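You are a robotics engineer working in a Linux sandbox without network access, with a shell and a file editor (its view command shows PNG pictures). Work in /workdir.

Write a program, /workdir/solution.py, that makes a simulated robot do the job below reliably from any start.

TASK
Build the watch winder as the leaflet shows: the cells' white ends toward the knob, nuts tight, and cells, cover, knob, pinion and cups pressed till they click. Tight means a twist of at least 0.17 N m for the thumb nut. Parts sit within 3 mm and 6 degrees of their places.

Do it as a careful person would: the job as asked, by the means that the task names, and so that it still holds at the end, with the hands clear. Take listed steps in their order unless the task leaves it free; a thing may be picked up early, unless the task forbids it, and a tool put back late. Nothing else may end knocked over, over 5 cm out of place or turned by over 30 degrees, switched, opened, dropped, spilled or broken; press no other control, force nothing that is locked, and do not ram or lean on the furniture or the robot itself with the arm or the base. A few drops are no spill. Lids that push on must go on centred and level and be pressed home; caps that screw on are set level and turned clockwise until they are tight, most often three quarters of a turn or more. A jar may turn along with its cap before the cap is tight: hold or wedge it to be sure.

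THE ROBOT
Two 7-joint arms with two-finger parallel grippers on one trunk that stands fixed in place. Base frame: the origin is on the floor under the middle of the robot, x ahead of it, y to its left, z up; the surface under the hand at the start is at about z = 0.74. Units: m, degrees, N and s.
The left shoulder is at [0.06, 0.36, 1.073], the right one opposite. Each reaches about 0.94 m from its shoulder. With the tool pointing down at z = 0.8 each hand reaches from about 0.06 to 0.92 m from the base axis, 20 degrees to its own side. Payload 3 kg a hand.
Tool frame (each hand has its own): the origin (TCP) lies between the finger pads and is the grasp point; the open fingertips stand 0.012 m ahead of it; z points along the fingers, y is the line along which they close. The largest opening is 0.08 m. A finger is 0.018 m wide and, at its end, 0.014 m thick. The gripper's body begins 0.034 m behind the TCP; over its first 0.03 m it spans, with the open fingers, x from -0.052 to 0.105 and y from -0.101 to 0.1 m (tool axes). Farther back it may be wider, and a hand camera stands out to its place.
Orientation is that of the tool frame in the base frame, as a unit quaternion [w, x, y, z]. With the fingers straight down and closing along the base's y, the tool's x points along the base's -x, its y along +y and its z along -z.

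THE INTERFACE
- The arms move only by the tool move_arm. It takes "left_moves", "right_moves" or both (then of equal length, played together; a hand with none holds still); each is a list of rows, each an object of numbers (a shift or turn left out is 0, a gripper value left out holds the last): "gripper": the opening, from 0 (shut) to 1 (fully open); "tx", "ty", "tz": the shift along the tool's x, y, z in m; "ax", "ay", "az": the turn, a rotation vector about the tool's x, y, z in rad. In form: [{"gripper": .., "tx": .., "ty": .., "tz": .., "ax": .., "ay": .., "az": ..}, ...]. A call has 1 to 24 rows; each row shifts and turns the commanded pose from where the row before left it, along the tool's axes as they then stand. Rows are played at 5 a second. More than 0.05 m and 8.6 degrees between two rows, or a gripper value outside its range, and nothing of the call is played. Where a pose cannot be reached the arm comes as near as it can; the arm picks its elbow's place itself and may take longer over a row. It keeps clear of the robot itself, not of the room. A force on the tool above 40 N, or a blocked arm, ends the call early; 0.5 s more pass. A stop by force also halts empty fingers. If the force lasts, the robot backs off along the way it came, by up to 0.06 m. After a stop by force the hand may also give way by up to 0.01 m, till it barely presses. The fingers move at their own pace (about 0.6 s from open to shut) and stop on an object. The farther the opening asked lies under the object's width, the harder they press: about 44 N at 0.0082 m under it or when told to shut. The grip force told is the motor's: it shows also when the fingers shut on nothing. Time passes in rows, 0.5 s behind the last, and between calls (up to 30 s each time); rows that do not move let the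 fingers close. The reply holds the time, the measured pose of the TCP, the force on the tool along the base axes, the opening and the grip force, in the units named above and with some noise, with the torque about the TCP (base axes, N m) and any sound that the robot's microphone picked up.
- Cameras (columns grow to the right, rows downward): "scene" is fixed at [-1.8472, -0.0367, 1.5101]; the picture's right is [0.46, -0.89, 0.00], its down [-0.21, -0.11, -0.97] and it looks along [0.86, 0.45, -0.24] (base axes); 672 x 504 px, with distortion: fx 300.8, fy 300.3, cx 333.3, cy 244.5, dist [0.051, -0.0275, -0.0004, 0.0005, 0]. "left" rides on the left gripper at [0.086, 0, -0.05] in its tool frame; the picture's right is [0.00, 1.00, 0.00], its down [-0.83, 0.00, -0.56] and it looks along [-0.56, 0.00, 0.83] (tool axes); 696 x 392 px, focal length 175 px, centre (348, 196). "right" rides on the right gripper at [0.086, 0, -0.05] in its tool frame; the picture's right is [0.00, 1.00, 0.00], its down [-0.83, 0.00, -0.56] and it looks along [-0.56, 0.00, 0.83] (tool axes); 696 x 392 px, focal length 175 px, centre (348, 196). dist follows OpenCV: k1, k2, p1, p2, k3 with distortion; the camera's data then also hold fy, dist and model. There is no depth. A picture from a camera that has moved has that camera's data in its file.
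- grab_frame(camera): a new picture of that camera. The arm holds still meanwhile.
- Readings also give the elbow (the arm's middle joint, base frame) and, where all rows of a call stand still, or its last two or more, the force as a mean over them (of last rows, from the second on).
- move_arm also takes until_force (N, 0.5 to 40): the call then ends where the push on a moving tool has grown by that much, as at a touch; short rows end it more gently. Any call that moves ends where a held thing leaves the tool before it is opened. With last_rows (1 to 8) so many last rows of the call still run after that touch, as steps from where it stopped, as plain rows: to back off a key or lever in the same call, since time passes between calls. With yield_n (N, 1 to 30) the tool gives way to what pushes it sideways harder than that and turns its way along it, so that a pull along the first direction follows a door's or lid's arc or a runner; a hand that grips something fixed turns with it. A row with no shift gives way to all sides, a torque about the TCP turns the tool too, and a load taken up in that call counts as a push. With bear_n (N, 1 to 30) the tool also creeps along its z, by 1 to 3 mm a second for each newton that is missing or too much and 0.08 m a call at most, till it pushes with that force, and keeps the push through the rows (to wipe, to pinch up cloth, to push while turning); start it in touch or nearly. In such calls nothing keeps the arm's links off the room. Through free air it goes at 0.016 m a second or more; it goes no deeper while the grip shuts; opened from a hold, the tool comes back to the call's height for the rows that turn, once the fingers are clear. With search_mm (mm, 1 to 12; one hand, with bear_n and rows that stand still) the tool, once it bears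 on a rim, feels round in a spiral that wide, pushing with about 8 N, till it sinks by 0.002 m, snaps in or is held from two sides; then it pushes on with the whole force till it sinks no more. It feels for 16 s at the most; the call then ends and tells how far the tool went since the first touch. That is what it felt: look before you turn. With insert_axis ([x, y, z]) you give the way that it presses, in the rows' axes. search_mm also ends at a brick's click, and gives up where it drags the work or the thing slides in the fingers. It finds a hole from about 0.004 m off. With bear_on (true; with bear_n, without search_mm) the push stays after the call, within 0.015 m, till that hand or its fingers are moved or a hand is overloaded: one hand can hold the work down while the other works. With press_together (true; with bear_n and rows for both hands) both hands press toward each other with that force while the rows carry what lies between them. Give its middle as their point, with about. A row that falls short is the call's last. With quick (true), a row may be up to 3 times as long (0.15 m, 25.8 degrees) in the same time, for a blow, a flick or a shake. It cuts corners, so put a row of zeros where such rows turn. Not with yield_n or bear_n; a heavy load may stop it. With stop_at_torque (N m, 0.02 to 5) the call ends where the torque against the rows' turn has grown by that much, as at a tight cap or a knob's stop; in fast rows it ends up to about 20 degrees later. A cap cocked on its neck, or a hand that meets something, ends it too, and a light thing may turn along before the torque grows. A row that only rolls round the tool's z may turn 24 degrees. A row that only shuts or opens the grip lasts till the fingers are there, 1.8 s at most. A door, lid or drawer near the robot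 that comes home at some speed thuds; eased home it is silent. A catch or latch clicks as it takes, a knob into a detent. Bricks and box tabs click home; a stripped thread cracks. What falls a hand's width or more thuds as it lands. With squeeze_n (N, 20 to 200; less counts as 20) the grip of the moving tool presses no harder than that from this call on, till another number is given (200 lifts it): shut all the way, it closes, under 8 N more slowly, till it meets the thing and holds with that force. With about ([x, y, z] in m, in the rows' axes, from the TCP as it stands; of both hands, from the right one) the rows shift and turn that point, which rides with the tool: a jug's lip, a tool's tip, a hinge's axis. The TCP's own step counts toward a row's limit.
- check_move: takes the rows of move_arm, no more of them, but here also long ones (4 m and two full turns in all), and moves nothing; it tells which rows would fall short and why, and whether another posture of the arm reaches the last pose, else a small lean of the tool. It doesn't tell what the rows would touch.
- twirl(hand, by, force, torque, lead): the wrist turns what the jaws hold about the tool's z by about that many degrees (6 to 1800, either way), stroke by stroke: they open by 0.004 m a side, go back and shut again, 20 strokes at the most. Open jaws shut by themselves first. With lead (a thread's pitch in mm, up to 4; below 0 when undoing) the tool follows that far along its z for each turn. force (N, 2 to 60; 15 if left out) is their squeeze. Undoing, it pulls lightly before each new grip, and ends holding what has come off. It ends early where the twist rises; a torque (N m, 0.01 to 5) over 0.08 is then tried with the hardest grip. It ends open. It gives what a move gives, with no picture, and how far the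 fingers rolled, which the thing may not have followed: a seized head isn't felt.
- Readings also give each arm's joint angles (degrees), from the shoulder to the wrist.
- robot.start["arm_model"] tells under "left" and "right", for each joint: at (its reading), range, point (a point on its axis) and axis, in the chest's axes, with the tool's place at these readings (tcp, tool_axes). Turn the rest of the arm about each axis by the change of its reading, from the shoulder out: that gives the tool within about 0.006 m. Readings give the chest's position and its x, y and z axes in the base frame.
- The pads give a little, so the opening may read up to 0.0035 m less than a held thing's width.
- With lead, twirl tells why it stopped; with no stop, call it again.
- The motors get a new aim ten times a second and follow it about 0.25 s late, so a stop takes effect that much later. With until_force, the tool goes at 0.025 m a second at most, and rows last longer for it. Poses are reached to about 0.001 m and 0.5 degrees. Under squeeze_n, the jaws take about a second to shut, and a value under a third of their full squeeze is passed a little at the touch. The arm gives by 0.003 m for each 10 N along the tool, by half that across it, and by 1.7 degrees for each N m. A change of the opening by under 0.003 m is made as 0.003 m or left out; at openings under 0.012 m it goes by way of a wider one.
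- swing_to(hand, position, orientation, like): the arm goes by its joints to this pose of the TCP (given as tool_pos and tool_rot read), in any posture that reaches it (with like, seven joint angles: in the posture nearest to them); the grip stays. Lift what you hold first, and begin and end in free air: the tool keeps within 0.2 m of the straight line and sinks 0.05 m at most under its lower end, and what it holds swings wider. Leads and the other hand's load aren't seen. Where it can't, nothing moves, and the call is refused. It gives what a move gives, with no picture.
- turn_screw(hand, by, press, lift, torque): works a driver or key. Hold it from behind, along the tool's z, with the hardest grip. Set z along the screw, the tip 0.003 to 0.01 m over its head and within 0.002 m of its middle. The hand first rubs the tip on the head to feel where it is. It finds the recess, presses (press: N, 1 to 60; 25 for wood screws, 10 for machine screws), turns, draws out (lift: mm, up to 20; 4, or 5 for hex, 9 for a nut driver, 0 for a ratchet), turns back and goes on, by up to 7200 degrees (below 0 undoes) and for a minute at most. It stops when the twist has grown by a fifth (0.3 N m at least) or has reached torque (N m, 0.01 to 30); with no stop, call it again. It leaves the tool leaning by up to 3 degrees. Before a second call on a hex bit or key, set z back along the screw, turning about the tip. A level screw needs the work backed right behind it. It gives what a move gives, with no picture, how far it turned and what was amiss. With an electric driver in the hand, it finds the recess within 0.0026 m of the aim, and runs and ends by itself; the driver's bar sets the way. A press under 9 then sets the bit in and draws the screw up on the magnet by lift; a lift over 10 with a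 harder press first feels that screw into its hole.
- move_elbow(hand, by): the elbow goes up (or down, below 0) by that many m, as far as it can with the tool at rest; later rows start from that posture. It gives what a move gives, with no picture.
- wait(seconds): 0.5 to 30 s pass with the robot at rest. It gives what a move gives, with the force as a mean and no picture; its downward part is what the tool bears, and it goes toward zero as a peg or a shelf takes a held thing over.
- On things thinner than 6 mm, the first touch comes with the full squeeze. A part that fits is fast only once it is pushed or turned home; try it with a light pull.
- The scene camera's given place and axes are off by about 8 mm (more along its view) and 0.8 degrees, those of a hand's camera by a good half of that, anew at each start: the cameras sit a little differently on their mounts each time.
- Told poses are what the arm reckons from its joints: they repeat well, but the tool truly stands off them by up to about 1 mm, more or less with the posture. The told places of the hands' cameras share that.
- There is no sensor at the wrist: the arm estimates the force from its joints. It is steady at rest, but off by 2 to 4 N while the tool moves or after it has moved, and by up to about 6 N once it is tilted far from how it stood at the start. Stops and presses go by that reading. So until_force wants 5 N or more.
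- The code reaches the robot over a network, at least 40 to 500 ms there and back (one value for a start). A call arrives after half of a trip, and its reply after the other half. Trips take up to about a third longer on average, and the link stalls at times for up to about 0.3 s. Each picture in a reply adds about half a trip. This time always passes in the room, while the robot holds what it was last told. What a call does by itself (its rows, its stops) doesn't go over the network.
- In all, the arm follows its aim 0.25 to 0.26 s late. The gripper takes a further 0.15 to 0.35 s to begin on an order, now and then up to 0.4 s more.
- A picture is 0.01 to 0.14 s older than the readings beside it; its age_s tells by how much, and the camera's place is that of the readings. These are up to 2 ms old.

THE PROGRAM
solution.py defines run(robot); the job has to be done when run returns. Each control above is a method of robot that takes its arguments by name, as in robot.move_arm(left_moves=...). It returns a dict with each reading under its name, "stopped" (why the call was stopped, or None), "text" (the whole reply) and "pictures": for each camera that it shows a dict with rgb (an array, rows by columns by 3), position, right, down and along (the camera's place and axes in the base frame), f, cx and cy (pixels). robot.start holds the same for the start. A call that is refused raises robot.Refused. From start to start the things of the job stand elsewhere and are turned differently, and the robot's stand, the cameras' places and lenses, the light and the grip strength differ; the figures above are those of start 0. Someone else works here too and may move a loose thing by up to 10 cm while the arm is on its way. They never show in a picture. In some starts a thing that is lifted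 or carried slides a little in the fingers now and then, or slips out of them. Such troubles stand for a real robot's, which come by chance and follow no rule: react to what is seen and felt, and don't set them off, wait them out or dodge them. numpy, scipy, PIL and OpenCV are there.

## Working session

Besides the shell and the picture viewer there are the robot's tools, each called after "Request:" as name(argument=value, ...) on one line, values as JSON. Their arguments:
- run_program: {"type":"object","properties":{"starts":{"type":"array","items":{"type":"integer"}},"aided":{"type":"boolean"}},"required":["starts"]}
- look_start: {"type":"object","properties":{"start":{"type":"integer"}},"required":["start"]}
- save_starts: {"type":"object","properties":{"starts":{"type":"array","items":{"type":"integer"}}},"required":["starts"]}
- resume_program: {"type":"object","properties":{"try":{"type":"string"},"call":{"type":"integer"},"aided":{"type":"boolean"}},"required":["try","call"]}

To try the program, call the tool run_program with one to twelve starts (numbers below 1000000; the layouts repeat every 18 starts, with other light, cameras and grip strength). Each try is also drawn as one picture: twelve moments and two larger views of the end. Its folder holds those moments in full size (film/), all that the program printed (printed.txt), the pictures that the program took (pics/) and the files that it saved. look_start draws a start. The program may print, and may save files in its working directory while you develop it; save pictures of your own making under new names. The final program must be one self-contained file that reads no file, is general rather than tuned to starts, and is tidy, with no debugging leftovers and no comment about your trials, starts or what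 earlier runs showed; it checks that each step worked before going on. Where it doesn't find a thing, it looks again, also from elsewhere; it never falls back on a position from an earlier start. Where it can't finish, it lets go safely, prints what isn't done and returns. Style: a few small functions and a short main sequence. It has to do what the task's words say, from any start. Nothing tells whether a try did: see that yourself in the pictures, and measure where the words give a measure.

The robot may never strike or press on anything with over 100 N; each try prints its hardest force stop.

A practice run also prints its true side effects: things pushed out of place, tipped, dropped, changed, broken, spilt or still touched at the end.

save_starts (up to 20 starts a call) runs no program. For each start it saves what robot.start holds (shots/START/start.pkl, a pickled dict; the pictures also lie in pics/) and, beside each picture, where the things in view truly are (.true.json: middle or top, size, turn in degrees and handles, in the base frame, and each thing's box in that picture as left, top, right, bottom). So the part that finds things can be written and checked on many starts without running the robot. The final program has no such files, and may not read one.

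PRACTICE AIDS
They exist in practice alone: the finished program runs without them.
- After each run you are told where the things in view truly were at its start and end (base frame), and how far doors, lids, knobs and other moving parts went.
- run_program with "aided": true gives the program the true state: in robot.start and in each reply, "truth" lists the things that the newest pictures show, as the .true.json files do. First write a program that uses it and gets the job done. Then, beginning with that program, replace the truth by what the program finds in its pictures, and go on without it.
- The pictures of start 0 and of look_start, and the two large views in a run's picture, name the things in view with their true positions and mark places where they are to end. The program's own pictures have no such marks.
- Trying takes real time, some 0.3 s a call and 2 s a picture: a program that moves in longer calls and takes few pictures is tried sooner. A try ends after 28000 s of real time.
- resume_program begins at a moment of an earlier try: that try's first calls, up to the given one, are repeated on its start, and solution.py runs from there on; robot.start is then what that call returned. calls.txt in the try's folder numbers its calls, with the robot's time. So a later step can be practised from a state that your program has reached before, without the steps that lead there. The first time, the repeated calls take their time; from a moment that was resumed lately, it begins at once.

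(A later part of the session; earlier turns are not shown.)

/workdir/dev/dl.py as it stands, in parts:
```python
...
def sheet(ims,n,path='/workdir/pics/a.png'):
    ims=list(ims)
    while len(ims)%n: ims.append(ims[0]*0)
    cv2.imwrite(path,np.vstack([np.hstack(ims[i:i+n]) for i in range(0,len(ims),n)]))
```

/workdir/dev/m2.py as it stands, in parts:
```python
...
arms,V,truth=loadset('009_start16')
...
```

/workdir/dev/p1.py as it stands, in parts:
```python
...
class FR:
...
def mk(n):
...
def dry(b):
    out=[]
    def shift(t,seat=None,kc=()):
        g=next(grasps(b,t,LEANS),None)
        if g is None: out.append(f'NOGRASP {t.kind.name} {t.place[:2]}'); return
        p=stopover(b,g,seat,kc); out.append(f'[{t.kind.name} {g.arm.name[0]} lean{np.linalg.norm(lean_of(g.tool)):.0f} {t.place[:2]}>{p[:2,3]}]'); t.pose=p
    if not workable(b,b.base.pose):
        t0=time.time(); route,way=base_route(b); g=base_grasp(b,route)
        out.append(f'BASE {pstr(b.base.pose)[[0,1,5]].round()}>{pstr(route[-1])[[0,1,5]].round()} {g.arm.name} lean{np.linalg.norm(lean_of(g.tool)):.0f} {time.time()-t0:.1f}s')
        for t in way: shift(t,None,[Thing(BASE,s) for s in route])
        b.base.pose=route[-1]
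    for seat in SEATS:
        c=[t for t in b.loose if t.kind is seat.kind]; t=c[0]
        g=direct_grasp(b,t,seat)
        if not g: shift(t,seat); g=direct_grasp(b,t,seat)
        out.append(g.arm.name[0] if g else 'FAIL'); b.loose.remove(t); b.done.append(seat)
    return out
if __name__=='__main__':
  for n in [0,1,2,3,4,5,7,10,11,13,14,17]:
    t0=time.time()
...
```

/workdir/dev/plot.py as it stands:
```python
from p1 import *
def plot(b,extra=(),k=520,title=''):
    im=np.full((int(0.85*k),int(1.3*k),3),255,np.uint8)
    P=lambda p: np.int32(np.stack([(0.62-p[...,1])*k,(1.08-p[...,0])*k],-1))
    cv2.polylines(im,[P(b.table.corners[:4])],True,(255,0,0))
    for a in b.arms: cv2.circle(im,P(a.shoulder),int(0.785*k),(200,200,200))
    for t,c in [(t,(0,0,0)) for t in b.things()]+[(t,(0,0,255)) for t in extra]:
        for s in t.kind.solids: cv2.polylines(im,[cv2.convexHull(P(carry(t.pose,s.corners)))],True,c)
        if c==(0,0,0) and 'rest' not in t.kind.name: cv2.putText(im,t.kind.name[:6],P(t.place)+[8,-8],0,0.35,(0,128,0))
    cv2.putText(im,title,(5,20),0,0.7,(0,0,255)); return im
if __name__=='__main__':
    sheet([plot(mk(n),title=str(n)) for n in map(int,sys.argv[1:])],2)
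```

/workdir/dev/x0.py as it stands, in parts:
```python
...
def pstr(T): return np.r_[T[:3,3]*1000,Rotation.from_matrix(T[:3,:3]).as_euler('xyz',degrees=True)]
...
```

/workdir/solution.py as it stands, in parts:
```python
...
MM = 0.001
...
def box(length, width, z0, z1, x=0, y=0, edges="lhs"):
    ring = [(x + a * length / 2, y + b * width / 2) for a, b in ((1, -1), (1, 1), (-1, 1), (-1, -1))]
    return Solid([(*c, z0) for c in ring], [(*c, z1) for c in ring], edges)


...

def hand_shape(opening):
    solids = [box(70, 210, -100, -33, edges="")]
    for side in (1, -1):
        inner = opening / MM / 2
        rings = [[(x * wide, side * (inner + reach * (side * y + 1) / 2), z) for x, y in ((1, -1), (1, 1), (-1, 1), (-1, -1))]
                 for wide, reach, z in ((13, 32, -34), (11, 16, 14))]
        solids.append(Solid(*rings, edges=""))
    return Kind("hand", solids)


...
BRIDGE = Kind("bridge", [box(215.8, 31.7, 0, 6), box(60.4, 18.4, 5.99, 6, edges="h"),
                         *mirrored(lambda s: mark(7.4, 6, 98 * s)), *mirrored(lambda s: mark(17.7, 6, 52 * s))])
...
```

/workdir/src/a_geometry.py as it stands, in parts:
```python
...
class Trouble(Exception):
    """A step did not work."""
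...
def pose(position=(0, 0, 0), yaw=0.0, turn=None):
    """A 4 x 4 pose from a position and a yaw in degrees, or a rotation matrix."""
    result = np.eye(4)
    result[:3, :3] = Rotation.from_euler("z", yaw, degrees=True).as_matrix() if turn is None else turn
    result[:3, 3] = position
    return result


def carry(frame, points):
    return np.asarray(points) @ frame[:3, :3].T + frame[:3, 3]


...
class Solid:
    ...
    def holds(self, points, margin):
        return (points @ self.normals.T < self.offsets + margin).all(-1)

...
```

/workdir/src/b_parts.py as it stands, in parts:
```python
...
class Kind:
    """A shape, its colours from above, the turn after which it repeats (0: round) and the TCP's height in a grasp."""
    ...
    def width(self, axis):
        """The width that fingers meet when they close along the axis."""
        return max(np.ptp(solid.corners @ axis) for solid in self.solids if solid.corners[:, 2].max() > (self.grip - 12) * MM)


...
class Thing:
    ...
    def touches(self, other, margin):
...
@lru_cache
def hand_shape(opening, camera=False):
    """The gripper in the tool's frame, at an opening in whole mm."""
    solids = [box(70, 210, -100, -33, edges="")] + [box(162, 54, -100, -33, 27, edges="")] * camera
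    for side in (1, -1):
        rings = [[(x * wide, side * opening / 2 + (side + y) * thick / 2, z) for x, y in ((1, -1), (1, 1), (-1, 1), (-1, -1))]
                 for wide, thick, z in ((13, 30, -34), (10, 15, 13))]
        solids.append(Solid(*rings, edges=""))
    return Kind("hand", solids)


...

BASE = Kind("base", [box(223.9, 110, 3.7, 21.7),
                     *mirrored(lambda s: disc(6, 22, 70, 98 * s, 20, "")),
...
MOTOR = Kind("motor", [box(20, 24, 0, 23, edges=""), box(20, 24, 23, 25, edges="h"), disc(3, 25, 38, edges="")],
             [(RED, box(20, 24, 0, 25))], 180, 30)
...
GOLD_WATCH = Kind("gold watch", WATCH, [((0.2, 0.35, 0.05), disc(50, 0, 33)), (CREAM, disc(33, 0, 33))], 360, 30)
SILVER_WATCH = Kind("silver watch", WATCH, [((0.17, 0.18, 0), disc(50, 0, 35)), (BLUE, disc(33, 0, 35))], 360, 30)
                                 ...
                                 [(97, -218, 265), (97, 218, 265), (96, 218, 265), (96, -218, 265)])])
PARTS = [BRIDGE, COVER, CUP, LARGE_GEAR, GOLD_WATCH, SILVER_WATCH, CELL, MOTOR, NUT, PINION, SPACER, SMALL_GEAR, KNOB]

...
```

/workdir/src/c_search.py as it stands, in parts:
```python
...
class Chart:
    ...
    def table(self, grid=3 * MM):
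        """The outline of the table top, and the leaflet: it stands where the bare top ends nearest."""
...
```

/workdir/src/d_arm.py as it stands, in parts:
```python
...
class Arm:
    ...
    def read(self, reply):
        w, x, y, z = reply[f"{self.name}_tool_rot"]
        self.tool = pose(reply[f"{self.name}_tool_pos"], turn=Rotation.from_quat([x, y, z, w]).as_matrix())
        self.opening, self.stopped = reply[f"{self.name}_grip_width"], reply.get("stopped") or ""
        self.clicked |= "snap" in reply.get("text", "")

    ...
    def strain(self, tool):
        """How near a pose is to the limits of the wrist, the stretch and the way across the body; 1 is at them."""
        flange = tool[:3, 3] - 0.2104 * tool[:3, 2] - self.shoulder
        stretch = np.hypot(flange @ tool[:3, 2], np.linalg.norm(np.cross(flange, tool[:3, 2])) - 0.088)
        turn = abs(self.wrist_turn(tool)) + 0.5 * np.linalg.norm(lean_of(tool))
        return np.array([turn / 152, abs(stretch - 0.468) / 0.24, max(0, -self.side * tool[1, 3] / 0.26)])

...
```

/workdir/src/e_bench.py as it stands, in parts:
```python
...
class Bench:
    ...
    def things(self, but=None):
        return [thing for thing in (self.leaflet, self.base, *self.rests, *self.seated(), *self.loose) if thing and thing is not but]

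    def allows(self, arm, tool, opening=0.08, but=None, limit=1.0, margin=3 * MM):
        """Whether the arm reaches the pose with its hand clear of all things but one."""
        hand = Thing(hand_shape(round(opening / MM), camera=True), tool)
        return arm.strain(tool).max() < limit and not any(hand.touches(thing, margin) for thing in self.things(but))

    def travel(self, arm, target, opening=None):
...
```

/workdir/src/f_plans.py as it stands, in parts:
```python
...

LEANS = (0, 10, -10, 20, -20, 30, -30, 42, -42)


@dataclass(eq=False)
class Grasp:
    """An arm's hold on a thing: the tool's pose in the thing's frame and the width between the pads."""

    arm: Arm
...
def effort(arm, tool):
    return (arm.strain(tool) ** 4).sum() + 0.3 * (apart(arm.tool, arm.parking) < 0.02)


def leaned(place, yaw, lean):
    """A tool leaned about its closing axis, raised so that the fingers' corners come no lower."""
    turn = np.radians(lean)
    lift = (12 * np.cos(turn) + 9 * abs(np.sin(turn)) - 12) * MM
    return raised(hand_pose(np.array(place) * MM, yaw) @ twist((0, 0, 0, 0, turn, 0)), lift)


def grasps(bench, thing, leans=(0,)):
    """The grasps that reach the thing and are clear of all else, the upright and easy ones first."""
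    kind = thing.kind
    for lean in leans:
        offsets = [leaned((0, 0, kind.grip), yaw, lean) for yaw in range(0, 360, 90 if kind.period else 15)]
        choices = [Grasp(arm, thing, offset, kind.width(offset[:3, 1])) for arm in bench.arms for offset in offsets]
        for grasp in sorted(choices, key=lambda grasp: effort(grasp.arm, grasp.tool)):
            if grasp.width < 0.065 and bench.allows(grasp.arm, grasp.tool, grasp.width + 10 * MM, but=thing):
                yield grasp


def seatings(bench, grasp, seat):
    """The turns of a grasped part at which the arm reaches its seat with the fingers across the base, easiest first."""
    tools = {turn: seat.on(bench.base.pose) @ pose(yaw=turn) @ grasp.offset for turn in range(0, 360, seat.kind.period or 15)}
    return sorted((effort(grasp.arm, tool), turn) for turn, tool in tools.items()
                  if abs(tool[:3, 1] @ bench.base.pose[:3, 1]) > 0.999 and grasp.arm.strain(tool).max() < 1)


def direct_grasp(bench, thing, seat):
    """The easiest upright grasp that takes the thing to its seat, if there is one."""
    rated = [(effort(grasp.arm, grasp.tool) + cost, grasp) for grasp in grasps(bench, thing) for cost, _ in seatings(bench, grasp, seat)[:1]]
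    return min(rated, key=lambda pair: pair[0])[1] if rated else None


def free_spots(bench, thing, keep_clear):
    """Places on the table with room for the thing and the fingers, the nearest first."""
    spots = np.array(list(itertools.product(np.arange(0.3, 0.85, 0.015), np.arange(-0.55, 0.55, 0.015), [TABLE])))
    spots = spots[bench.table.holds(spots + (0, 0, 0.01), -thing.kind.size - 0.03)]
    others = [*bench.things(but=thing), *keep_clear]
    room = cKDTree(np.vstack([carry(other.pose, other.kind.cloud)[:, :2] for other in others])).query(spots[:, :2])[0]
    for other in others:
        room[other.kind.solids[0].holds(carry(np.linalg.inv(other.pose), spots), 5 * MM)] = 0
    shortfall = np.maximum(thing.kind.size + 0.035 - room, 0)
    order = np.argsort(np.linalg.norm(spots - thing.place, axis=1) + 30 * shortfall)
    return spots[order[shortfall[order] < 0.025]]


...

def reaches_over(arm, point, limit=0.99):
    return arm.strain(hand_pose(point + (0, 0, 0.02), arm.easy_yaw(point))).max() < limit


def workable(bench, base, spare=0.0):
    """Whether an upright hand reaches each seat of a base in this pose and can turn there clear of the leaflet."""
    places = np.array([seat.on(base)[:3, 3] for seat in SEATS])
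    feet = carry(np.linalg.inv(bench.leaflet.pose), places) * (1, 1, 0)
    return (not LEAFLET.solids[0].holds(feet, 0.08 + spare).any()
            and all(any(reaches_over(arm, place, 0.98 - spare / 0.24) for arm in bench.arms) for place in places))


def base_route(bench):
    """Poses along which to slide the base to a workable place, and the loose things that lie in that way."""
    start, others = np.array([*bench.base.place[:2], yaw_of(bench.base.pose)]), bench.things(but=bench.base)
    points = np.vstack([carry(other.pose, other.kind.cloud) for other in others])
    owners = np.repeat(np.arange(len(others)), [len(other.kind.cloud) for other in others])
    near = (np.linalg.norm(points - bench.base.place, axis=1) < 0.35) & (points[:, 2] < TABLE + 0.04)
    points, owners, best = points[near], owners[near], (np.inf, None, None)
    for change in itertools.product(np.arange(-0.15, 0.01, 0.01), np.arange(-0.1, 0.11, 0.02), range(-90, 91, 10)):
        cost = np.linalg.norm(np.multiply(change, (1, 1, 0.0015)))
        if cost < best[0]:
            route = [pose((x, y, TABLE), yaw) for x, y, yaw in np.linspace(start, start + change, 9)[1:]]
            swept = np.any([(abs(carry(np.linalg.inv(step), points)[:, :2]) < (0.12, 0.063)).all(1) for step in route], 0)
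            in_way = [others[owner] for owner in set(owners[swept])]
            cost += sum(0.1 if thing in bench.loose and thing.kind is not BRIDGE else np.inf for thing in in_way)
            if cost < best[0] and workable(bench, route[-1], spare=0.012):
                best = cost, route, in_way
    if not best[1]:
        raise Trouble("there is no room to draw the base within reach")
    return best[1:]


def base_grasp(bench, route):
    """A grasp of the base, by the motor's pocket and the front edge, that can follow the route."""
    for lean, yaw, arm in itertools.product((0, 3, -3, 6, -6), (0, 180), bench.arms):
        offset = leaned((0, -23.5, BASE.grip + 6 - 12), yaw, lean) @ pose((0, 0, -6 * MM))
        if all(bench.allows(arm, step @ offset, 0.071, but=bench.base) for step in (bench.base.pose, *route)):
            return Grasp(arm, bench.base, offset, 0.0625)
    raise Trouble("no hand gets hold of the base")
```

```bash
cd /workdir; cat runs/019_start16/printed.txt | cut -c1-330 | head -50; echo; cat runs/020_start16/printed.txt | cut -c1-330 | head -40;  cat runs/021_start16/printed.txt | cut -c1-330 | head -30
```

```text
[0.09, 0.09, 0.09, 0.09] [0.1, 0.1, 0.1, 0.09]
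roll 280 got 64.0 [ 0.3 -0.1  0.7] [-2.  1. -0.] 0.11 w 22.9 stopped in row 4 (right hand): the torque grew by the amount 779.0 119
[([0.487, -0.018, 0.809], -45.0), ([0.51, -0.115, 0.775], 92.0)]
roll 3 got 2.8 [ 0.2 -0.2  0.7] [ 0.  1. -2.] 0.18 w 23.1  789.5 145
roll 3 got 3.3 [ 0.2 -0.2  0.7] [ 2.  1. -0.] 0.05 w 23.1  791.5 154
roll 3 got 2.6 [ 0.2 -0.2  0.7] [ 0.  0. -1.] 0.15 w 23.1  793.5 162
roll 3 got 3.2 [ 0.2 -0.2  0.7] [-0.  0. -2.] 0.17 w 23.1  795.4 171
roll 3 got 3.1 [ 0.2 -0.2  0.7] [-0.  1. -2.] 0.24 w 23.1  797.4 181
roll 3 got 2.7 [ 0.2 -0.2  0.7] [-0.  0. -1.] 0.06 w 23.1  799.4 188
roll 3 got 3.0 [ 0.2 -0.2  0.6] [ 0.  1. -2.] 0.04 w 23.1  801.4 199
roll 3 got 3.1 [ 0.2 -0.2  0.6] [ 0.  1. -0.] 0.26 w 23.1  803.3 207
roll 3 got 3.0 [ 0.2 -0.2  0.6] [ 0.  1. -1.] 0.11 w 23.1  805.3 216
roll 3 got 3.0 [ 0.2 -0.2  0.6] [ 0.  1. -1.] 0.08 w 23.1  807.3 225
[([0.487, -0.018, 0.809], -74.0), ([0.494, -0.214, 0.803], 179.0), ([0.51, -0.116, 0.775], 92.0)]

stroke got -0.3 [ 0.4 -0.4 -0.5] [-1.  2.  0.] 0.21 w 23.1 22.1  757.6 29
stroke got 0.2 [ 0.1 -0.2 -1.7] [ 0.  1. -1.] 0.12 w 23.1 21.6  765.3 51
stroke got 0.3 [-0.3  0.3 -2.2] [-2.  2.  1.] 0.21 w 23.1 22.1  772.6 73
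stroke got -0.4 [ 0.1 -0.4 -3.4] [-2.  1. -1.] 0.14 w 23.1 21.9  780.9 100
stroke got 0.0 [ 0.  -0.2 -4.6] [-2.  0. -3.] 0.27 w 23.1 22.7  788.4 124
stroke got -0.2 [-0.1 -0.1 -6.1] [-1.  3. -1.] 0.0 w 23.4 22.1  796.0 149
stroke got 0.1 [ 0.4 -0.4 -6.6] [-2.  2. -0.] -0.11 w 23.4 22.5  803.8 174
[([0.487, -0.018, 0.805], 148.0), ([0.494, -0.214, 0.803], 179.0), ([0.51, -0.116, 0.775], 92.0)]
stroke got -0.1 [ 0.3 -0.2 -8.2] [-2.  1. -1.] 0.33 w 23.1 22.0  811.3 207
[([0.487, -0.018, 0.804], -89.0), ([0.494, -0.214, 0.803], 179.0), ([0.51, -0.116, 0.775], 92.0)]
stroke got 0.4 [ 0.3 -0.2 -8.2] [-3.  1.  1.] 0.18 w 22.9 21.0  819.1 257
[([0.487, -0.018, 0.803], 38.0), ([0.494, -0.214, 0.803], 180.0), ([0.51, -0.116, 0.775], 92.0)]
back got -239.2 [ 0.4  0.3 -8. ] [2. 1. 0.] 0.29 w 22.9 33.5  824.2 306
hard got 11.7 [ 0.4  0.2 -8. ] [ 2.  5. -0.] 0.21 w 22.9 33.5  825.8 319
hard got 11.8 [ 0.4  0.1 -8.1] [2. 2. 2.] 0.32 w 22.9 33.3  827.4 331
hard got 12.0 [ 0.1  0.1 -8.2] [-1.  0.  3.] 0.21 w 22.9 33.3  829.0 346
hard got 12.0 [ 0.1  0.1 -8.2] [-1.  0.  1.] 0.11 w 22.9 32.8  830.6 365
hard got 12.0 [ 0.   0.  -8.3] [-2.  1. -0.] 0.27 w 23.1 32.5  832.1 391
hard got 12.1 [-0.2 -0.2 -8.3] [-1.  0.  2.] 0.2 w 23.1 32.5  833.7 416
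[([0.486, -0.018, 0.803], -18.0), ([0.51, -0.115, 0.775], 92.0)]
cup fit 0.88 [-0.03  0.32 -0.59  0.   -0.    0.  ]
  grip: d [-0.27 -0.12 -0.3 ] F [ 0. -0. -1.] w 57.2 
  base 1.0 [-0.11  0.94 -0.01  0.    0.    0.14] inhand 0.65 [-0.3  -0.26 -0.29  0.08 -0.17  0.05]
  above: d [-0.13  0.18 12.81] F [-2.  2. -2.] w 57.2 
  touch: d [-0.03  0.68  1.11] F [-1.  0. -2.] w 57.2 stopped in row 9 (right hand): TOUCH
  bear28{}: d [ 0.47  0.98 -0.39] F [-9. -6. 26.] w 57.2 heard: snap
  open: d [ 0.27  0.88 -0.49] F [-1.  1. -2.] w 64.2 
  TRUE watch cup [52.5 19.8] [59, 86] yaw 50 tilt 0
cup fit 0.86 [ 0.23  0.26 -1.27 -0.   -0.    0.  ]
  grip: d [-13.43  44.94 150.5 ] F [ 0.  1. -0.] w 0.0 
  base 0.99 [ 0.46 -0.62  0.02 -0.   -0.    0.01] inhand 0.16 [ 1.1   0.17 -0.03 -0.    0.04 -0.  ]
  above: d [-0.09 -0.02 13.26] F [-0.  0. -1.] w 0.0 
  touch: d [ 0.01  0.08 -3.64] F [-1. -0. -0.] w 0.0 
  bear28{'search_mm': 3}: d [  0.01  -0.32 -83.54] F [1. 0. 0.] w 0.0 
  open: d [  0.01  -0.32 -83.54] F [1. 0. 0.] w 63.7 
  TRUE watch cup [52.  20.4] [59, 86] yaw 50 tilt 0
stroke [ 0.4 -0.2 -1.1] [-0.  1. -1.] 0.12 w 29.6 0.0  759.8 41 
stroke [-0.5  0.  -1.8] [-1.  2. -1.] 0.23 w 29.6 0.1  766.7 63 
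stroke [ 0.  -0.1 -2.2] [ 0.  0. -2.] 0.14 w 29.9 0.0  774.4 86 
stroke [ 0.3  0.8 -3.7] [-0.  1. -2.] 0.17 w 29.9 0.0  781.8 108 
stroke [-0.1 -0.1 -3.9] [-1. -1. -2.] 0.21 w 29.6 0.1  789.8 135 
stroke [ 0.  -1.  -4.4] [-1.  1. -2.] -0.03 w 29.6 0.1  797.5 162 
stroke [-0.8  0.5 -6.1] [-0.  1. -1.] 0.32 w 30.2 0.1  805.1 189 
stroke [ 0.6 -0.3 -4.9] [-1. -1.  0.] 0.21 w 29.9 0.1  812.6 213 
[(0.804, 80.0), (0.775, 92.0)]
back [ 0.7 -0.3 -5.6] [ 2. -2. -1.] 0.15 w 22.6 33.2  817.9 229 
hard [ 0.7 -0.3 -5.7] [ 1. -0. -1.] 0.11 w 22.6 33.2  819.7 241 [(0.803, 44.0), (0.775, 92.0)]
hard [ 0.2 -0.1 -5.8] [-1. -1.  0.] 0.23 w 22.6 32.6  821.5 255 [(0.803, 11.0), (0.775, 92.0)]
hard [ 0.6  0.  -6. ] [-1.  2. -1.] 0.0 w 22.6 32.8  823.5 268 [(0.803, 2.0), (0.775, 92.0)]
hard [ 0.7 -0.3 -6.3] [ 1. -0. -0.] 0.5 w 22.6 33.0  825.4 283 [(0.803, 2.0), (0.775, 92.0)]
hard [ 0.2 -0.4 -6.3] [-0.  0. -0.] 0.12 w 22.6 33.1  827.6 299 [(0.803, 1.0), (0.775, 92.0)]
hard [ 0.1  0.2 -6.5] [ 0.  2. -1.] 0.32 w 22.6 33.2  829.9 315 [(0.803, 1.0), (0.775, 92.0)]
  twirl: d [ 0.3 -0.3 -6.8] F [-1. -0. -2.] w 35.6 fingers rolled: 53.0 | strokes: 3 | stopped: the twist at the wrist rose to the torque asked for
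[(0.803, 1.0), (0.775, 92.0)]
cup fit 0.88 [-0.24  0.06 -0.73  0.   -0.    0.  ]
  grip: d [0.24 0.04 0.5 ] F [-2.  2. -2.] w 57.2 
  base 1.0 [-0.05  0.02 -0.    0.    0.   -0.04] inhand 0.64 [ 0.08  0.11 -0.21 -0.01 -0.13  0.07]
  above: d [ 0.2   0.12 14.2 ] F [-2.  1. -0.] w 57.2 
  touch: d [0.5  0.62 1.1 ] F [-2.  1. -0.] w 57.2 stopped in row 9 (right hand): TOUCH
  bear28{}: d [ 0.5   0.42 -0.5 ] F [-10.  -5.  28.] w 57.2 heard: snap
  open: d [ 1.1   0.02 -0.8 ] F [-2.  0. -1.] w 64.2 
  TRUE watch cup [52.3 19.6] [59, 86] yaw 50 tilt 0
watch fit 0.59 [ 0.34 -0.01 -0.5   0.   -0.   -0.  ]
  grip: d [0.17 0.11 0.1 ] F [-0.  1. -2.] w 47.6 
  base 0.95 [-0.13 -0.13 -0.02  0.    0.   -0.04] inhand 0.6 [-0.09 -0.13 -0.02 -0.02  0.19 -0.03]
  above: d [ 0.03  0.04 21.02] F [-2.  1. -2.] w 47.6 
```

```bash
cd /workdir; python3 - <<'EOF'
import re
def sub(f,a,b):
    s=open(f).read(); assert s.count(a)==1,(f,a,s.count(a)); open(f,'w').write(s.replace(a,b))
sub('src/b_parts.py','''def hand_shape(opening, camera=False):
    """The gripper in the tool's frame, at an opening in whole mm."""
    solids = [box(70, 210, -100, -33, edges="")] + [box(162, 54, -100, -33, 27, edges="")] * camera
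''','''def hand_shape(opening):
    """The gripper in the tool's frame, at an opening in whole mm."""
    solids = [HOUSING.solids[0]]
''')
sub('src/b_parts.py','''BASE = Kind("base"''','''HOUSING = Kind("gripper and camera", [box(70, 210, -100, -33, edges=""), box(162, 54, -100, -33, 27, edges="")])
BASE = Kind("base"''')
sub('src/e_bench.py','''        """Whether the arm reaches the pose with its hand clear of all things but one."""
        hand = Thing(hand_shape(round(opening / MM), camera=True), tool)
        return arm.strain(tool).max() < limit and not any(hand.touches(thing, margin) for thing in self.things(but))
''','''        """Whether the arm reaches the pose with its hand clear of everything, and its fingers of all but one thing."""
        hand, housing = Thing(hand_shape(round(opening / MM)), tool), Thing(HOUSING, tool)
        return (arm.strain(tool).max() < limit and carry(tool, HOUSING.corners)[:, 2].min() > TABLE + margin
                and not any(housing.touches(thing, margin) for thing in self.things())
                and not any(hand.touches(thing, margin) for thing in self.things(but)))
''')
sub('src/f_plans.py','range(0, 360, 90 if kind.period else 15)','range(0, 360, 15 if kind.round else 90)')
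sub('src/f_plans.py','''    return sorted((effort(grasp.arm, tool), turn) for turn, tool in tools.items()
                  if abs(tool[:3, 1] @ bench.base.pose[:3, 1]) > 0.999 and grasp.arm.strain(tool).max() < 1)''',
'''    return sorted((effort(grasp.arm, tool), turn) for turn, tool in tools.items()
                  if grasp.arm.strain(tool).max() < 1 and (seat.kind in WATCHES or abs(tool[:3, 1] @ bench.base.pose[:3, 1]) > 0.999))''')
sub('src/b_parts.py','''PARTS = [''','''WATCHES = (GOLD_WATCH, SILVER_WATCH)
PARTS = [''')
EOF
cd dev; cat > q1.py <<'EOF'
from plot import *
b=mk(17); t=[t for t in b.loose if t.kind is MOTOR][0]; print(pstr(t.pose)); arm=b.arms[0]
for lean in (20,-20,30,-30,42,-42,52,-52):
  for yaw in (0,90,180,270):
    tool=t.pose@leaned((0,0,MOTOR.grip),yaw,lean); s=arm.strain(tool)
    if s[1]<1.1: print(lean,yaw,s,[o.kind.name for o in b.things() if Thing(HOUSING,tool).touches(o,0.003)],carry(tool,HOUSING.corners)[:,2].min()-TABLE)
b=mk(7); route,way=base_route(b); print(pstr(b.base.pose),pstr(route[-1]),[w.kind.name for w in way])
for lean,yaw,arm in itertools.product((0,3,-3,6,-6),(0,180),b.arms):
    off=leaned((0, -23.5, BASE.grip + 6 - 12), yaw, lean) @ pose((0, 0, -6 * MM))
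    print(lean,yaw,arm.name,np.array([arm.strain(s@off) for s in (b.base.pose,*route)]).max(0),{o.kind.name for s in (b.base.pose,*route) for o in b.things() if Thing(HOUSING,s@off).touches(o,0.003)})
EOF
python3 q1.py
```

```text
[922.76 169.17 740.     0.     0.    56.25]
30 90 [1.13 1.07 0.  ] ['leaflet'] 0.034471143170299756
-30 270 [0.25 1.07 0.  ] [] 0.007471143170299732
42 90 [1.17 1.01 0.  ] [] 0.021330639860334122
-42 270 [0.29 1.01 0.  ] [] -0.01480241288304418
52 90 [1.2  0.99 0.  ] ['large gear'] 0.010244282477352096
-52 270 [0.33 0.99 0.  ] ['large gear'] -0.03230829821741088
[783.26  19.77 740.     0.     0.   -16.9 ] [713.26  19.77 740.     0.     0.   -66.9 ] ['large gear']
0 0 left [0.36 1.06 0.01] {'base'}
0 0 right [0.94 1.05 0.04] {'base'}
0 180 left [1.14 1.06 0.01] {'base'}
0 180 right [0.6  1.05 0.04] {'base'}
3 0 left [0.37 1.1  0.01] {'base'}
3 0 right [0.95 1.08 0.04] {'base'}
3 180 left [1.15 1.01 0.01] {'base'}
3 180 right [0.61 1.02 0.04] {'base'}
-3 0 left [0.37 1.01 0.01] {'base'}
-3 0 right [0.95 1.02 0.04] {'base'}
-3 180 left [1.15 1.1  0.01] {'base'}
-3 180 right [0.61 1.08 0.04] {'base'}
6 0 left [0.38 1.15 0.01] {'base'}
6 0 right [0.96 1.11 0.04] {'base'}
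6 180 left [1.16 0.97 0.01] {'base'}
6 180 right [0.62 0.99 0.04] {'base'}
-6 0 left [0.38 0.97 0.01] {'base'}
-6 0 right [0.96 0.99 0.04] {'base'}
-6 180 left [1.16 1.15 0.01] {'base'}
-6 180 right [0.62 1.11 0.04] {'base'}
```

```bash
cd /workdir; python3 - <<'EOF'
def sub(f,a,b):
    s=open(f).read(); assert s.count(a)==1,(f,a,s.count(a)); open(f,'w').write(s.replace(a,b))
sub('src/e_bench.py','''        """Whether the arm reaches the pose with its hand clear of everything, and its fingers of all but one thing."""
        hand, housing = Thing(hand_shape(round(opening / MM)), tool), Thing(HOUSING, tool)
        return (arm.strain(tool).max() < limit and carry(tool, HOUSING.corners)[:, 2].min() > TABLE + margin
                and not any(housing.touches(thing, margin) for thing in self.things())
                and not any(hand.touches(thing, margin) for thing in self.things(but)))
''','''        """Whether the arm reaches the pose with its hand clear of the table and of all things but one."""
        hand = [Thing(kind, tool) for kind in (hand_shape(round(opening / MM)), HOUSING)]
        return (arm.strain(tool).max() < limit and carry(tool, HOUSING.corners)[:, 2].min() > TABLE + margin
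                and not any(piece.touches(thing, margin) for piece in hand for thing in self.things(but)))
''')
sub('src/f_plans.py','''def grasps(bench, thing, leans=(0,)):
    """The grasps that reach the thing and are clear of all else, the upright and easy ones first."""
    kind = thing.kind
    for lean in leans:
        offsets = [leaned((0, 0, kind.grip), yaw, lean) for yaw in range(0, 360, 15 if kind.round else 90)]
        choices = [Grasp(arm, thing, offset, kind.width(offset[:3, 1])) for arm in bench.arms for offset in offsets]
        for grasp in sorted(choices, key=lambda grasp: effort(grasp.arm, grasp.tool)):
            if grasp.width < 0.065 and bench.allows(grasp.arm, grasp.tool, grasp.width + 10 * MM, but=thing):
                yield grasp
''','''def grasps(bench, thing, slants=((0, 0),)):
    """The grasps that reach the thing and are clear of all else, the square and easy ones first."""
    kind = thing.kind
    for skew, lean in slants:
        offsets = [leaned((0, 0, kind.grip), yaw + skew, lean) for yaw in range(0, 360, 15 if kind.round else 90)]
        choices = [Grasp(arm, thing, offset, kind.width(offset[:3, 1])) for arm in bench.arms for offset in offsets]
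        for grasp in sorted(choices, key=lambda grasp: effort(grasp.arm, grasp.tool)):
            if (grasp.width < 0.065 and bench.allows(grasp.arm, grasp.tool, grasp.width + 10 * MM, but=thing)
                    and not Thing(HOUSING, grasp.tool).touches(thing, 3 * MM)):
                yield grasp
''')
sub('src/f_plans.py','LEANS = (0, 10, -10, 20, -20, 30, -30, 42, -42)','SLANTS = list(itertools.product((0, 15, -15, 30, -30), (0, 10, -10, 20, -20, 30, -30, 42, -42, 52, -52)))')
sub('src/f_plans.py','''    """Whether an upright hand reaches each seat of a base in this pose and can turn there clear of the leaflet."""
''','''    """Whether a base in this pose leaves an upright hand room and reach at each seat and at the bridge."""
''')
sub('src/f_plans.py','''    return (not LEAFLET.solids[0].holds(feet, 0.08 + spare).any()
            and all(any(reaches_over(arm, place, 0.98 - spare / 0.24) for arm in bench.arms) for place in places))
''','''    hands = [thing.pose @ leaned((0, 0, BRIDGE.grip), 0, 0) for thing in bench.loose if thing.kind is BRIDGE]
    return (not LEAFLET.solids[0].holds(feet, 0.08 + spare).any()
            and all(any(reaches_over(arm, place, 0.98 - spare / 0.24) for arm in bench.arms) for place in places)
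            and not any(Thing(HOUSING, hand).touches(Thing(BASE, base), 4 * MM + spare / 2) for hand in hands))
''')
sub('dev/p1.py','g=next(grasps(b,t,LEANS),None)','g=next(grasps(b,t,SLANTS),None)')
sub('dev/p1.py','''route,way=base_route(b); g=base_grasp(b,route)
''','''route,way=base_route(b)
        for t in way: shift(t,None,[Thing(BASE,s) for s in route])
        g=base_grasp(b,route)
''')
sub('dev/p1.py','''        for t in way: shift(t,None,[Thing(BASE,s) for s in route])
        b.base.pose''','''        b.base.pose''')
EOF
cd dev; time python3 p1.py
```

```text
0 BASE [734. -92.  -3.]>[ 684. -112.   -3.] right lean0 3.3s [cell l lean0 [0.79 0.37]>[0.69 0.07]] r l [knob r lean20 [ 0.88 -0.34]>[ 0.81 -0.37]] r [cover l lean0 [0.5  0.38]>[0.69 0.05]] r l l l l r [large gear l lean10 [0.86 0.38]>[0.81 0.38]] l [spacer l lean0 [0.66 0.27]>[0.63 0.14]] r l r r r r r r r 6
1 l l r l l l l l [large gear l lean10 [0.81 0.11]>[0.8  0.19]] l l l l r r [thumb nut r lean10 [ 0.83 -0.12]>[ 0.78 -0.13]] r r r [gold watch r lean10 [ 0.81 -0.05]>[ 0.78 -0.11]] r r 2
2 l [cell r lean0 [0.44 0.07]>[0.57 0.22]] l r l r l l l l l l l r r l r r r r 1
3 [cell l lean0 [ 0.47 -0.14]>[ 0.47 -0.11]] r [cell l lean0 [0.73 0.11]>[0.69 0.07]] r r [cover l lean0 [0.38 0.33]>[0.66 0.04]] r r r r r r r r l r r r r r r r 2
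4 TROUBLE there is no room to set the cover down
5 l [cell r lean10 [ 0.81 -0.15]>[ 0.69 -0.37]] r r l l r l l l [large gear l lean10 [0.85 0.32]>[0.81 0.32]] l r l r r r r r r r 1
7 TROUBLE no hand gets hold of the base
10 l [cell l lean0 [0.49 0.07]>[0.48 0.05]] r r l [motor l lean0 [0.44 0.16]>[0.48 0.16]] r r r l r l [spacer l lean10 [0.33 0.32]>[0.38 0.31]] l r r r r r r r r 1
11 l [cell r lean0 [ 0.53 -0.12]>[ 0.51 -0.08]] l r l l l r l r l [spacer l lean0 [0.4  0.26]>[0.41 0.23]] r l r r r r r r r 2
13 BASE [762.  21. -33.]>[722.  21. -73.] left lean0 3.0s l l r l [motor r lean10 [ 0.82 -0.13]>[ 0.8  -0.16]] r l l l [large gear l lean0 [0.77 0.25]>[ 0.56 -0.22]] r [large gear l lean20 [0.89 0.39]>[0.81 0.38]] l [spacer l lean0 [0.81 0.17]>[ 0.56 -0.2 ]] r [spacer l lean10 [0.86 0.22]>[0.81 0.23]] l l r [thumb nut r lean0 [ 0.64 -0.22]>[ 0.6  -0.17]] l [cup r lean20 [ 0.89 -0.35]>[ 0.81 -0.38]] r [cup r lean0 [ 0.63 -0.36]>[ 0.57 -0.2 ]] l [gold watch r lean0 [ 0.79 -0.28]>[ 0.6  -0.17]] l [silver watch r lean20 [ 0.89 -0.2 ]>[ 0.81 -0.22]] r 7
14 l [cell l lean20 [0.9  0.31]>[0.81 0.43]] l r l l l [small gear l lean10 [0.82 0.12]>[0.75 0.19]] l l [large gear l lean42 [0.88 0.05]>[0.69 0.19]] l [large gear l lean10 [0.83 0.18]>[0.8  0.19]] l [spacer l lean0 [0.58 0.48]>[ 0.56 -0.23]] r l l r [thumb nut r lean0 [ 0.73 -0.32]>[ 0.6  -0.17]] l r [cup r lean42 [ 0.94 -0.32]>[ 0.81 -0.32]] r [gold watch r lean20 [ 0.88 -0.16]>[ 0.81 -0.32]] r r 3
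17 r r r [cover l lean0 [0.74 0.3 ]>[0.66 0.01]] r [motor l lean42 [0.92 0.17]>[0.72 0.02]] r [pinion l lean0 [0.49 0.28]>[0.5  0.23]] r r [small gear l lean0 [0.7  0.11]>[0.68 0.08]] r [large gear l lean0 [0.58 0.26]>[0.54 0.23]] r [large gear l lean10 [0.83 0.11]>[0.72 0.02]] r [spacer l lean0 [0.67 0.2 ]>[0.66 0.11]] r r r r r r r r r 3
real	0m37.216s
user	0m37.263s
sys	0m0.120s
```

```bash
cd /workdir/dev; cat > q1.py <<'EOF'
from plot import *
b=mk(7); route,way=base_route(b); print(pstr(b.base.pose),pstr(route[-1]),[w.kind.name for w in way])
for t in way: b.loose.remove(t)
for lean,yaw,arm in itertools.product((0,-3,6,-6),(0,180),b.arms):
    off=leaned((0, -23.5, BASE.grip + 6 - 12), yaw, lean) @ pose((0, 0, -6 * MM))
    print(lean,yaw,arm.name,np.array([arm.strain(s@off) for s in (b.base.pose,*route)]).max(0),{(o.kind.name,k.name) for s in (b.base.pose,*route) for o in b.things(b.base) for k in (HOUSING,hand_shape(71)) if Thing(k,s@off).touches(o,0.003)})
ims=[plot(b,[Thing(BASE,route[-1])])]
b=mk(4); route,way=base_route(b); ims.append(plot(b,[Thing(BASE,route[-1])])); sheet(ims,2)
EOF
python3 q1.py
```

```text
[783.26  19.77 740.     0.     0.   -16.9 ] [713.26  19.77 740.     0.     0.   -66.9 ] ['large gear']
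0 0 left [0.36 1.06 0.01] {('bridge rest', 'hand')}
0 0 right [0.94 1.05 0.04] {('bridge rest', 'hand')}
0 180 left [1.14 1.06 0.01] {('bridge rest', 'hand')}
0 180 right [0.6  1.05 0.04] {('bridge rest', 'hand')}
-3 0 left [0.37 1.01 0.01] {('bridge rest', 'hand')}
-3 0 right [0.95 1.02 0.04] {('bridge rest', 'hand')}
-3 180 left [1.15 1.1  0.01] {('bridge rest', 'hand')}
-3 180 right [0.61 1.08 0.04] {('bridge rest', 'hand')}
6 0 left [0.38 1.15 0.01] {('bridge rest', 'hand')}
6 0 right [0.96 1.11 0.04] {('bridge rest', 'hand')}
6 180 left [1.16 0.97 0.01] {('bridge rest', 'hand')}
6 180 right [0.62 0.99 0.04] {('bridge rest', 'hand')}
-6 0 left [0.38 0.97 0.01] {('bridge rest', 'hand')}
-6 0 right [0.96 0.99 0.04] {('bridge rest', 'hand')}
-6 180 left [1.16 1.15 0.01] {('bridge rest', 'hand')}
-6 180 right [0.62 1.11 0.04] {('bridge rest', 'hand')}
```

View /workdir/pics/a.png

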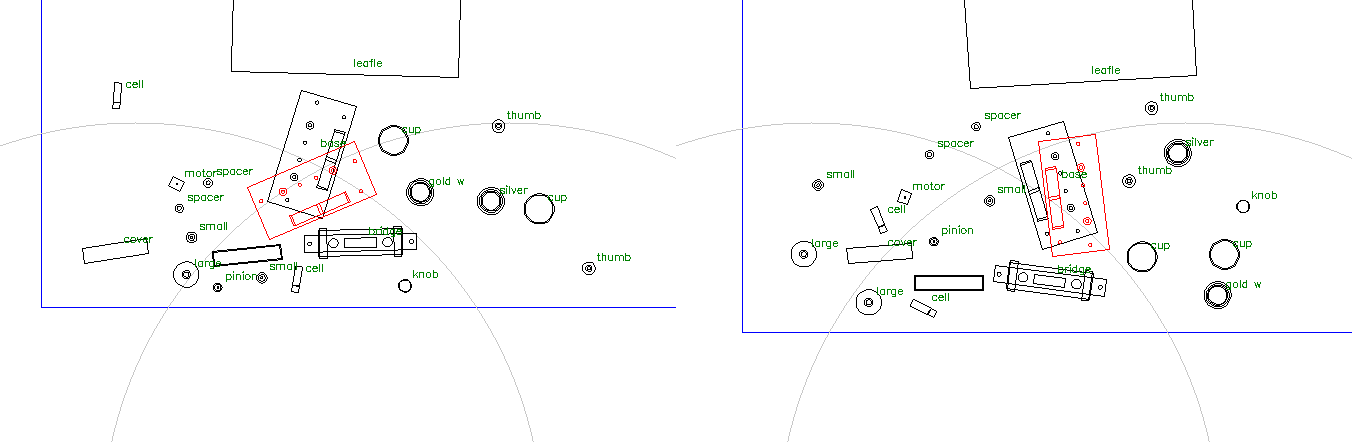

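```bash
cd /workdir; python3 - <<'EOF'
def sub(f,a,b):
    s=open(f).read(); assert s.count(a)==1,(f,a,s.count(a)); open(f,'w').write(s.replace(a,b))
sub('src/f_plans.py','''            swept = np.any([(abs(carry(np.linalg.inv(step), points)[:, :2]) < (0.12, 0.063)).all(1) for step in route], 0)
''','''            swept = np.any([solid.holds(carry(np.linalg.inv(step), points), 8 * MM) for step in route for solid in DRAGGED], 0)
''')
sub('src/f_plans.py','''

@dataclass(eq=False)
class Grasp:''','''DRAGGED = (box(224, 110, 0, 40), box(20, 40, 0, 40, 0, -57))


@dataclass(eq=False)
class Grasp:''')
s=open('src/f_plans.py').read()
a=s.index('def free_spots'); b=s.index('def reaches_over')
s=s[:a]+'''def free_spots(bench, thing, others):
    """Places on the table with room for the thing and the fingers, the nearest first."""
    spots = np.array(list(itertools.product(np.arange(0.3, 0.85, 0.015), np.arange(-0.55, 0.55, 0.015), [TABLE])))
    spots = spots[bench.table.holds(spots + (0, 0, 0.01), -thing.kind.size - 0.03)]
    room = cKDTree(np.vstack([carry(other.pose, other.kind.cloud)[:, :2] for other in others])).query(spots[:, :2])[0]
    for other in others:
        room[other.kind.solids[0].holds(carry(np.linalg.inv(other.pose), spots), 5 * MM)] = 0
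    shortfall = np.maximum(thing.kind.corners[:, 1].max() + 0.045 - room, 0)
    order = np.argsort(np.linalg.norm(spots - thing.place, axis=1) + 30 * shortfall)
    return spots[order[shortfall[order] < 0.03]]


def stopover(bench, grasp, seat=None, keep_clear=()):
    """A pose on the table to which the grasp can take its thing, and from which that can go to its seat."""
    arm, kind, others = grasp.arm, grasp.thing.kind, [*bench.things(but=grasp.thing), *keep_clear]
    takers = [other for other in bench.arms if not seat or reaches_over(other, seat.on(bench.base.pose)[:3, 3])]
    for spot in free_spots(bench, grasp.thing, others):
        if any(reaches_over(other, spot, 0.9) for other in takers):
            places = [pose(spot, yaw) for yaw in range(0, 360, 30)]
            for place in sorted(places, key=lambda place: effort(arm, place @ grasp.offset))[:8]:
                if (bench.allows(arm, place @ grasp.offset, grasp.width + 10 * MM, but=grasp.thing, limit=0.95, margin=8 * MM)
                        and not any(Thing(kind, place).touches(other, 15 * MM) for other in others)):
                    was, grasp.thing.pose = grasp.thing.pose, place
                    onward = not seat or direct_grasp(bench, grasp.thing, seat)
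                    grasp.thing.pose = was
                    if onward:
                        return place
    raise Trouble(f"there is no room to set the {kind.name} down")


'''+s[b:]
open('src/f_plans.py','w').write(s)
EOF
cd dev; sed -i 's/for n in \[0,1,2,3,4,5,7,10,11,13,14,17\]:/for n in [*map(int,sys.argv[1:])] or [0,1,2,3,4,5,7,10,11,13,14,17]:/' p1.py; time python3 p1.py 0 4 7 13
```

```text
0 BASE [734. -92.  -3.]>[ 684. -112.   -3.] right lean0 6.4s [cell l lean0 [0.79 0.37]>[0.68 0.08]] r l [knob r lean20 [ 0.88 -0.34]>[ 0.81 -0.37]] r [cover l lean0 [0.5  0.38]>[0.65 0.07]] r l l l l r [large gear l lean10 [0.86 0.38]>[0.81 0.38]] l [spacer l lean0 [0.66 0.27]>[0.63 0.14]] r l r r r r r r r 9
4 BASE [ 724. -105. -163.]>[ 704. -145. -173.] right lean0 5.6s [cell l lean0 [0.49 0.14]>[0.62 0.05]] r [cell l lean0 [0.66 0.23]>[0.66 0.08]] r r [cover l lean0 [0.59 0.23]>[0.63 0.05]] r [motor l lean0 [0.7  0.18]>[0.65 0.07]] r r [small gear l lean0 [0.72 0.35]>[0.62 0.16]] r r [large gear l lean0 [0.59 0.37]>[0.63 0.14]] r r [spacer l lean20 [0.84 0.04]>[0.77 0.07]] l [spacer l lean0 [0.78 0.13]>[0.69 0.07]] r r r [thumb nut r lean10 [ 0.87 -0.29]>[ 0.81 -0.25]] r r r r r 9
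7 [cup r lean0 [ 0.81 -0.14]>[ 0.81 -0.22]] BASE [783.  20. -17.]>[723. -20. -77.] right lean6 11.1s [cell l lean20 [0.9  0.39]>[0.81 0.4 ]] l r r l l l l l [large gear l lean0 [0.55 0.26]>[ 0.56 -0.23]] r l [spacer l lean0 [0.68 0.28]>[ 0.56 -0.22]] r l r r r r r r r 14
13 BASE [762.  21. -33.]>[722.  21. -73.] left lean0 8.0s l l r l [motor r lean10 [ 0.82 -0.13]>[ 0.8  -0.16]] r l l l [large gear l lean0 [0.77 0.25]>[ 0.56 -0.22]] r [large gear l lean20 [0.89 0.39]>[0.81 0.38]] l [spacer l lean0 [0.81 0.17]>[ 0.56 -0.19]] r [spacer l lean10 [0.86 0.22]>[0.81 0.23]] l l r [thumb nut r lean0 [ 0.64 -0.22]>[ 0.6  -0.17]] l [cup r lean20 [ 0.89 -0.35]>[ 0.81 -0.38]] r [cup r lean0 [ 0.63 -0.36]>[ 0.57 -0.2 ]] l [gold watch r lean0 [ 0.79 -0.28]>[ 0.6  -0.17]] l [silver watch r lean20 [ 0.89 -0.2 ]>[ 0.81 -0.22]] r 11
real	0m44.538s
user	0m44.531s
sys	0m0.136s
```

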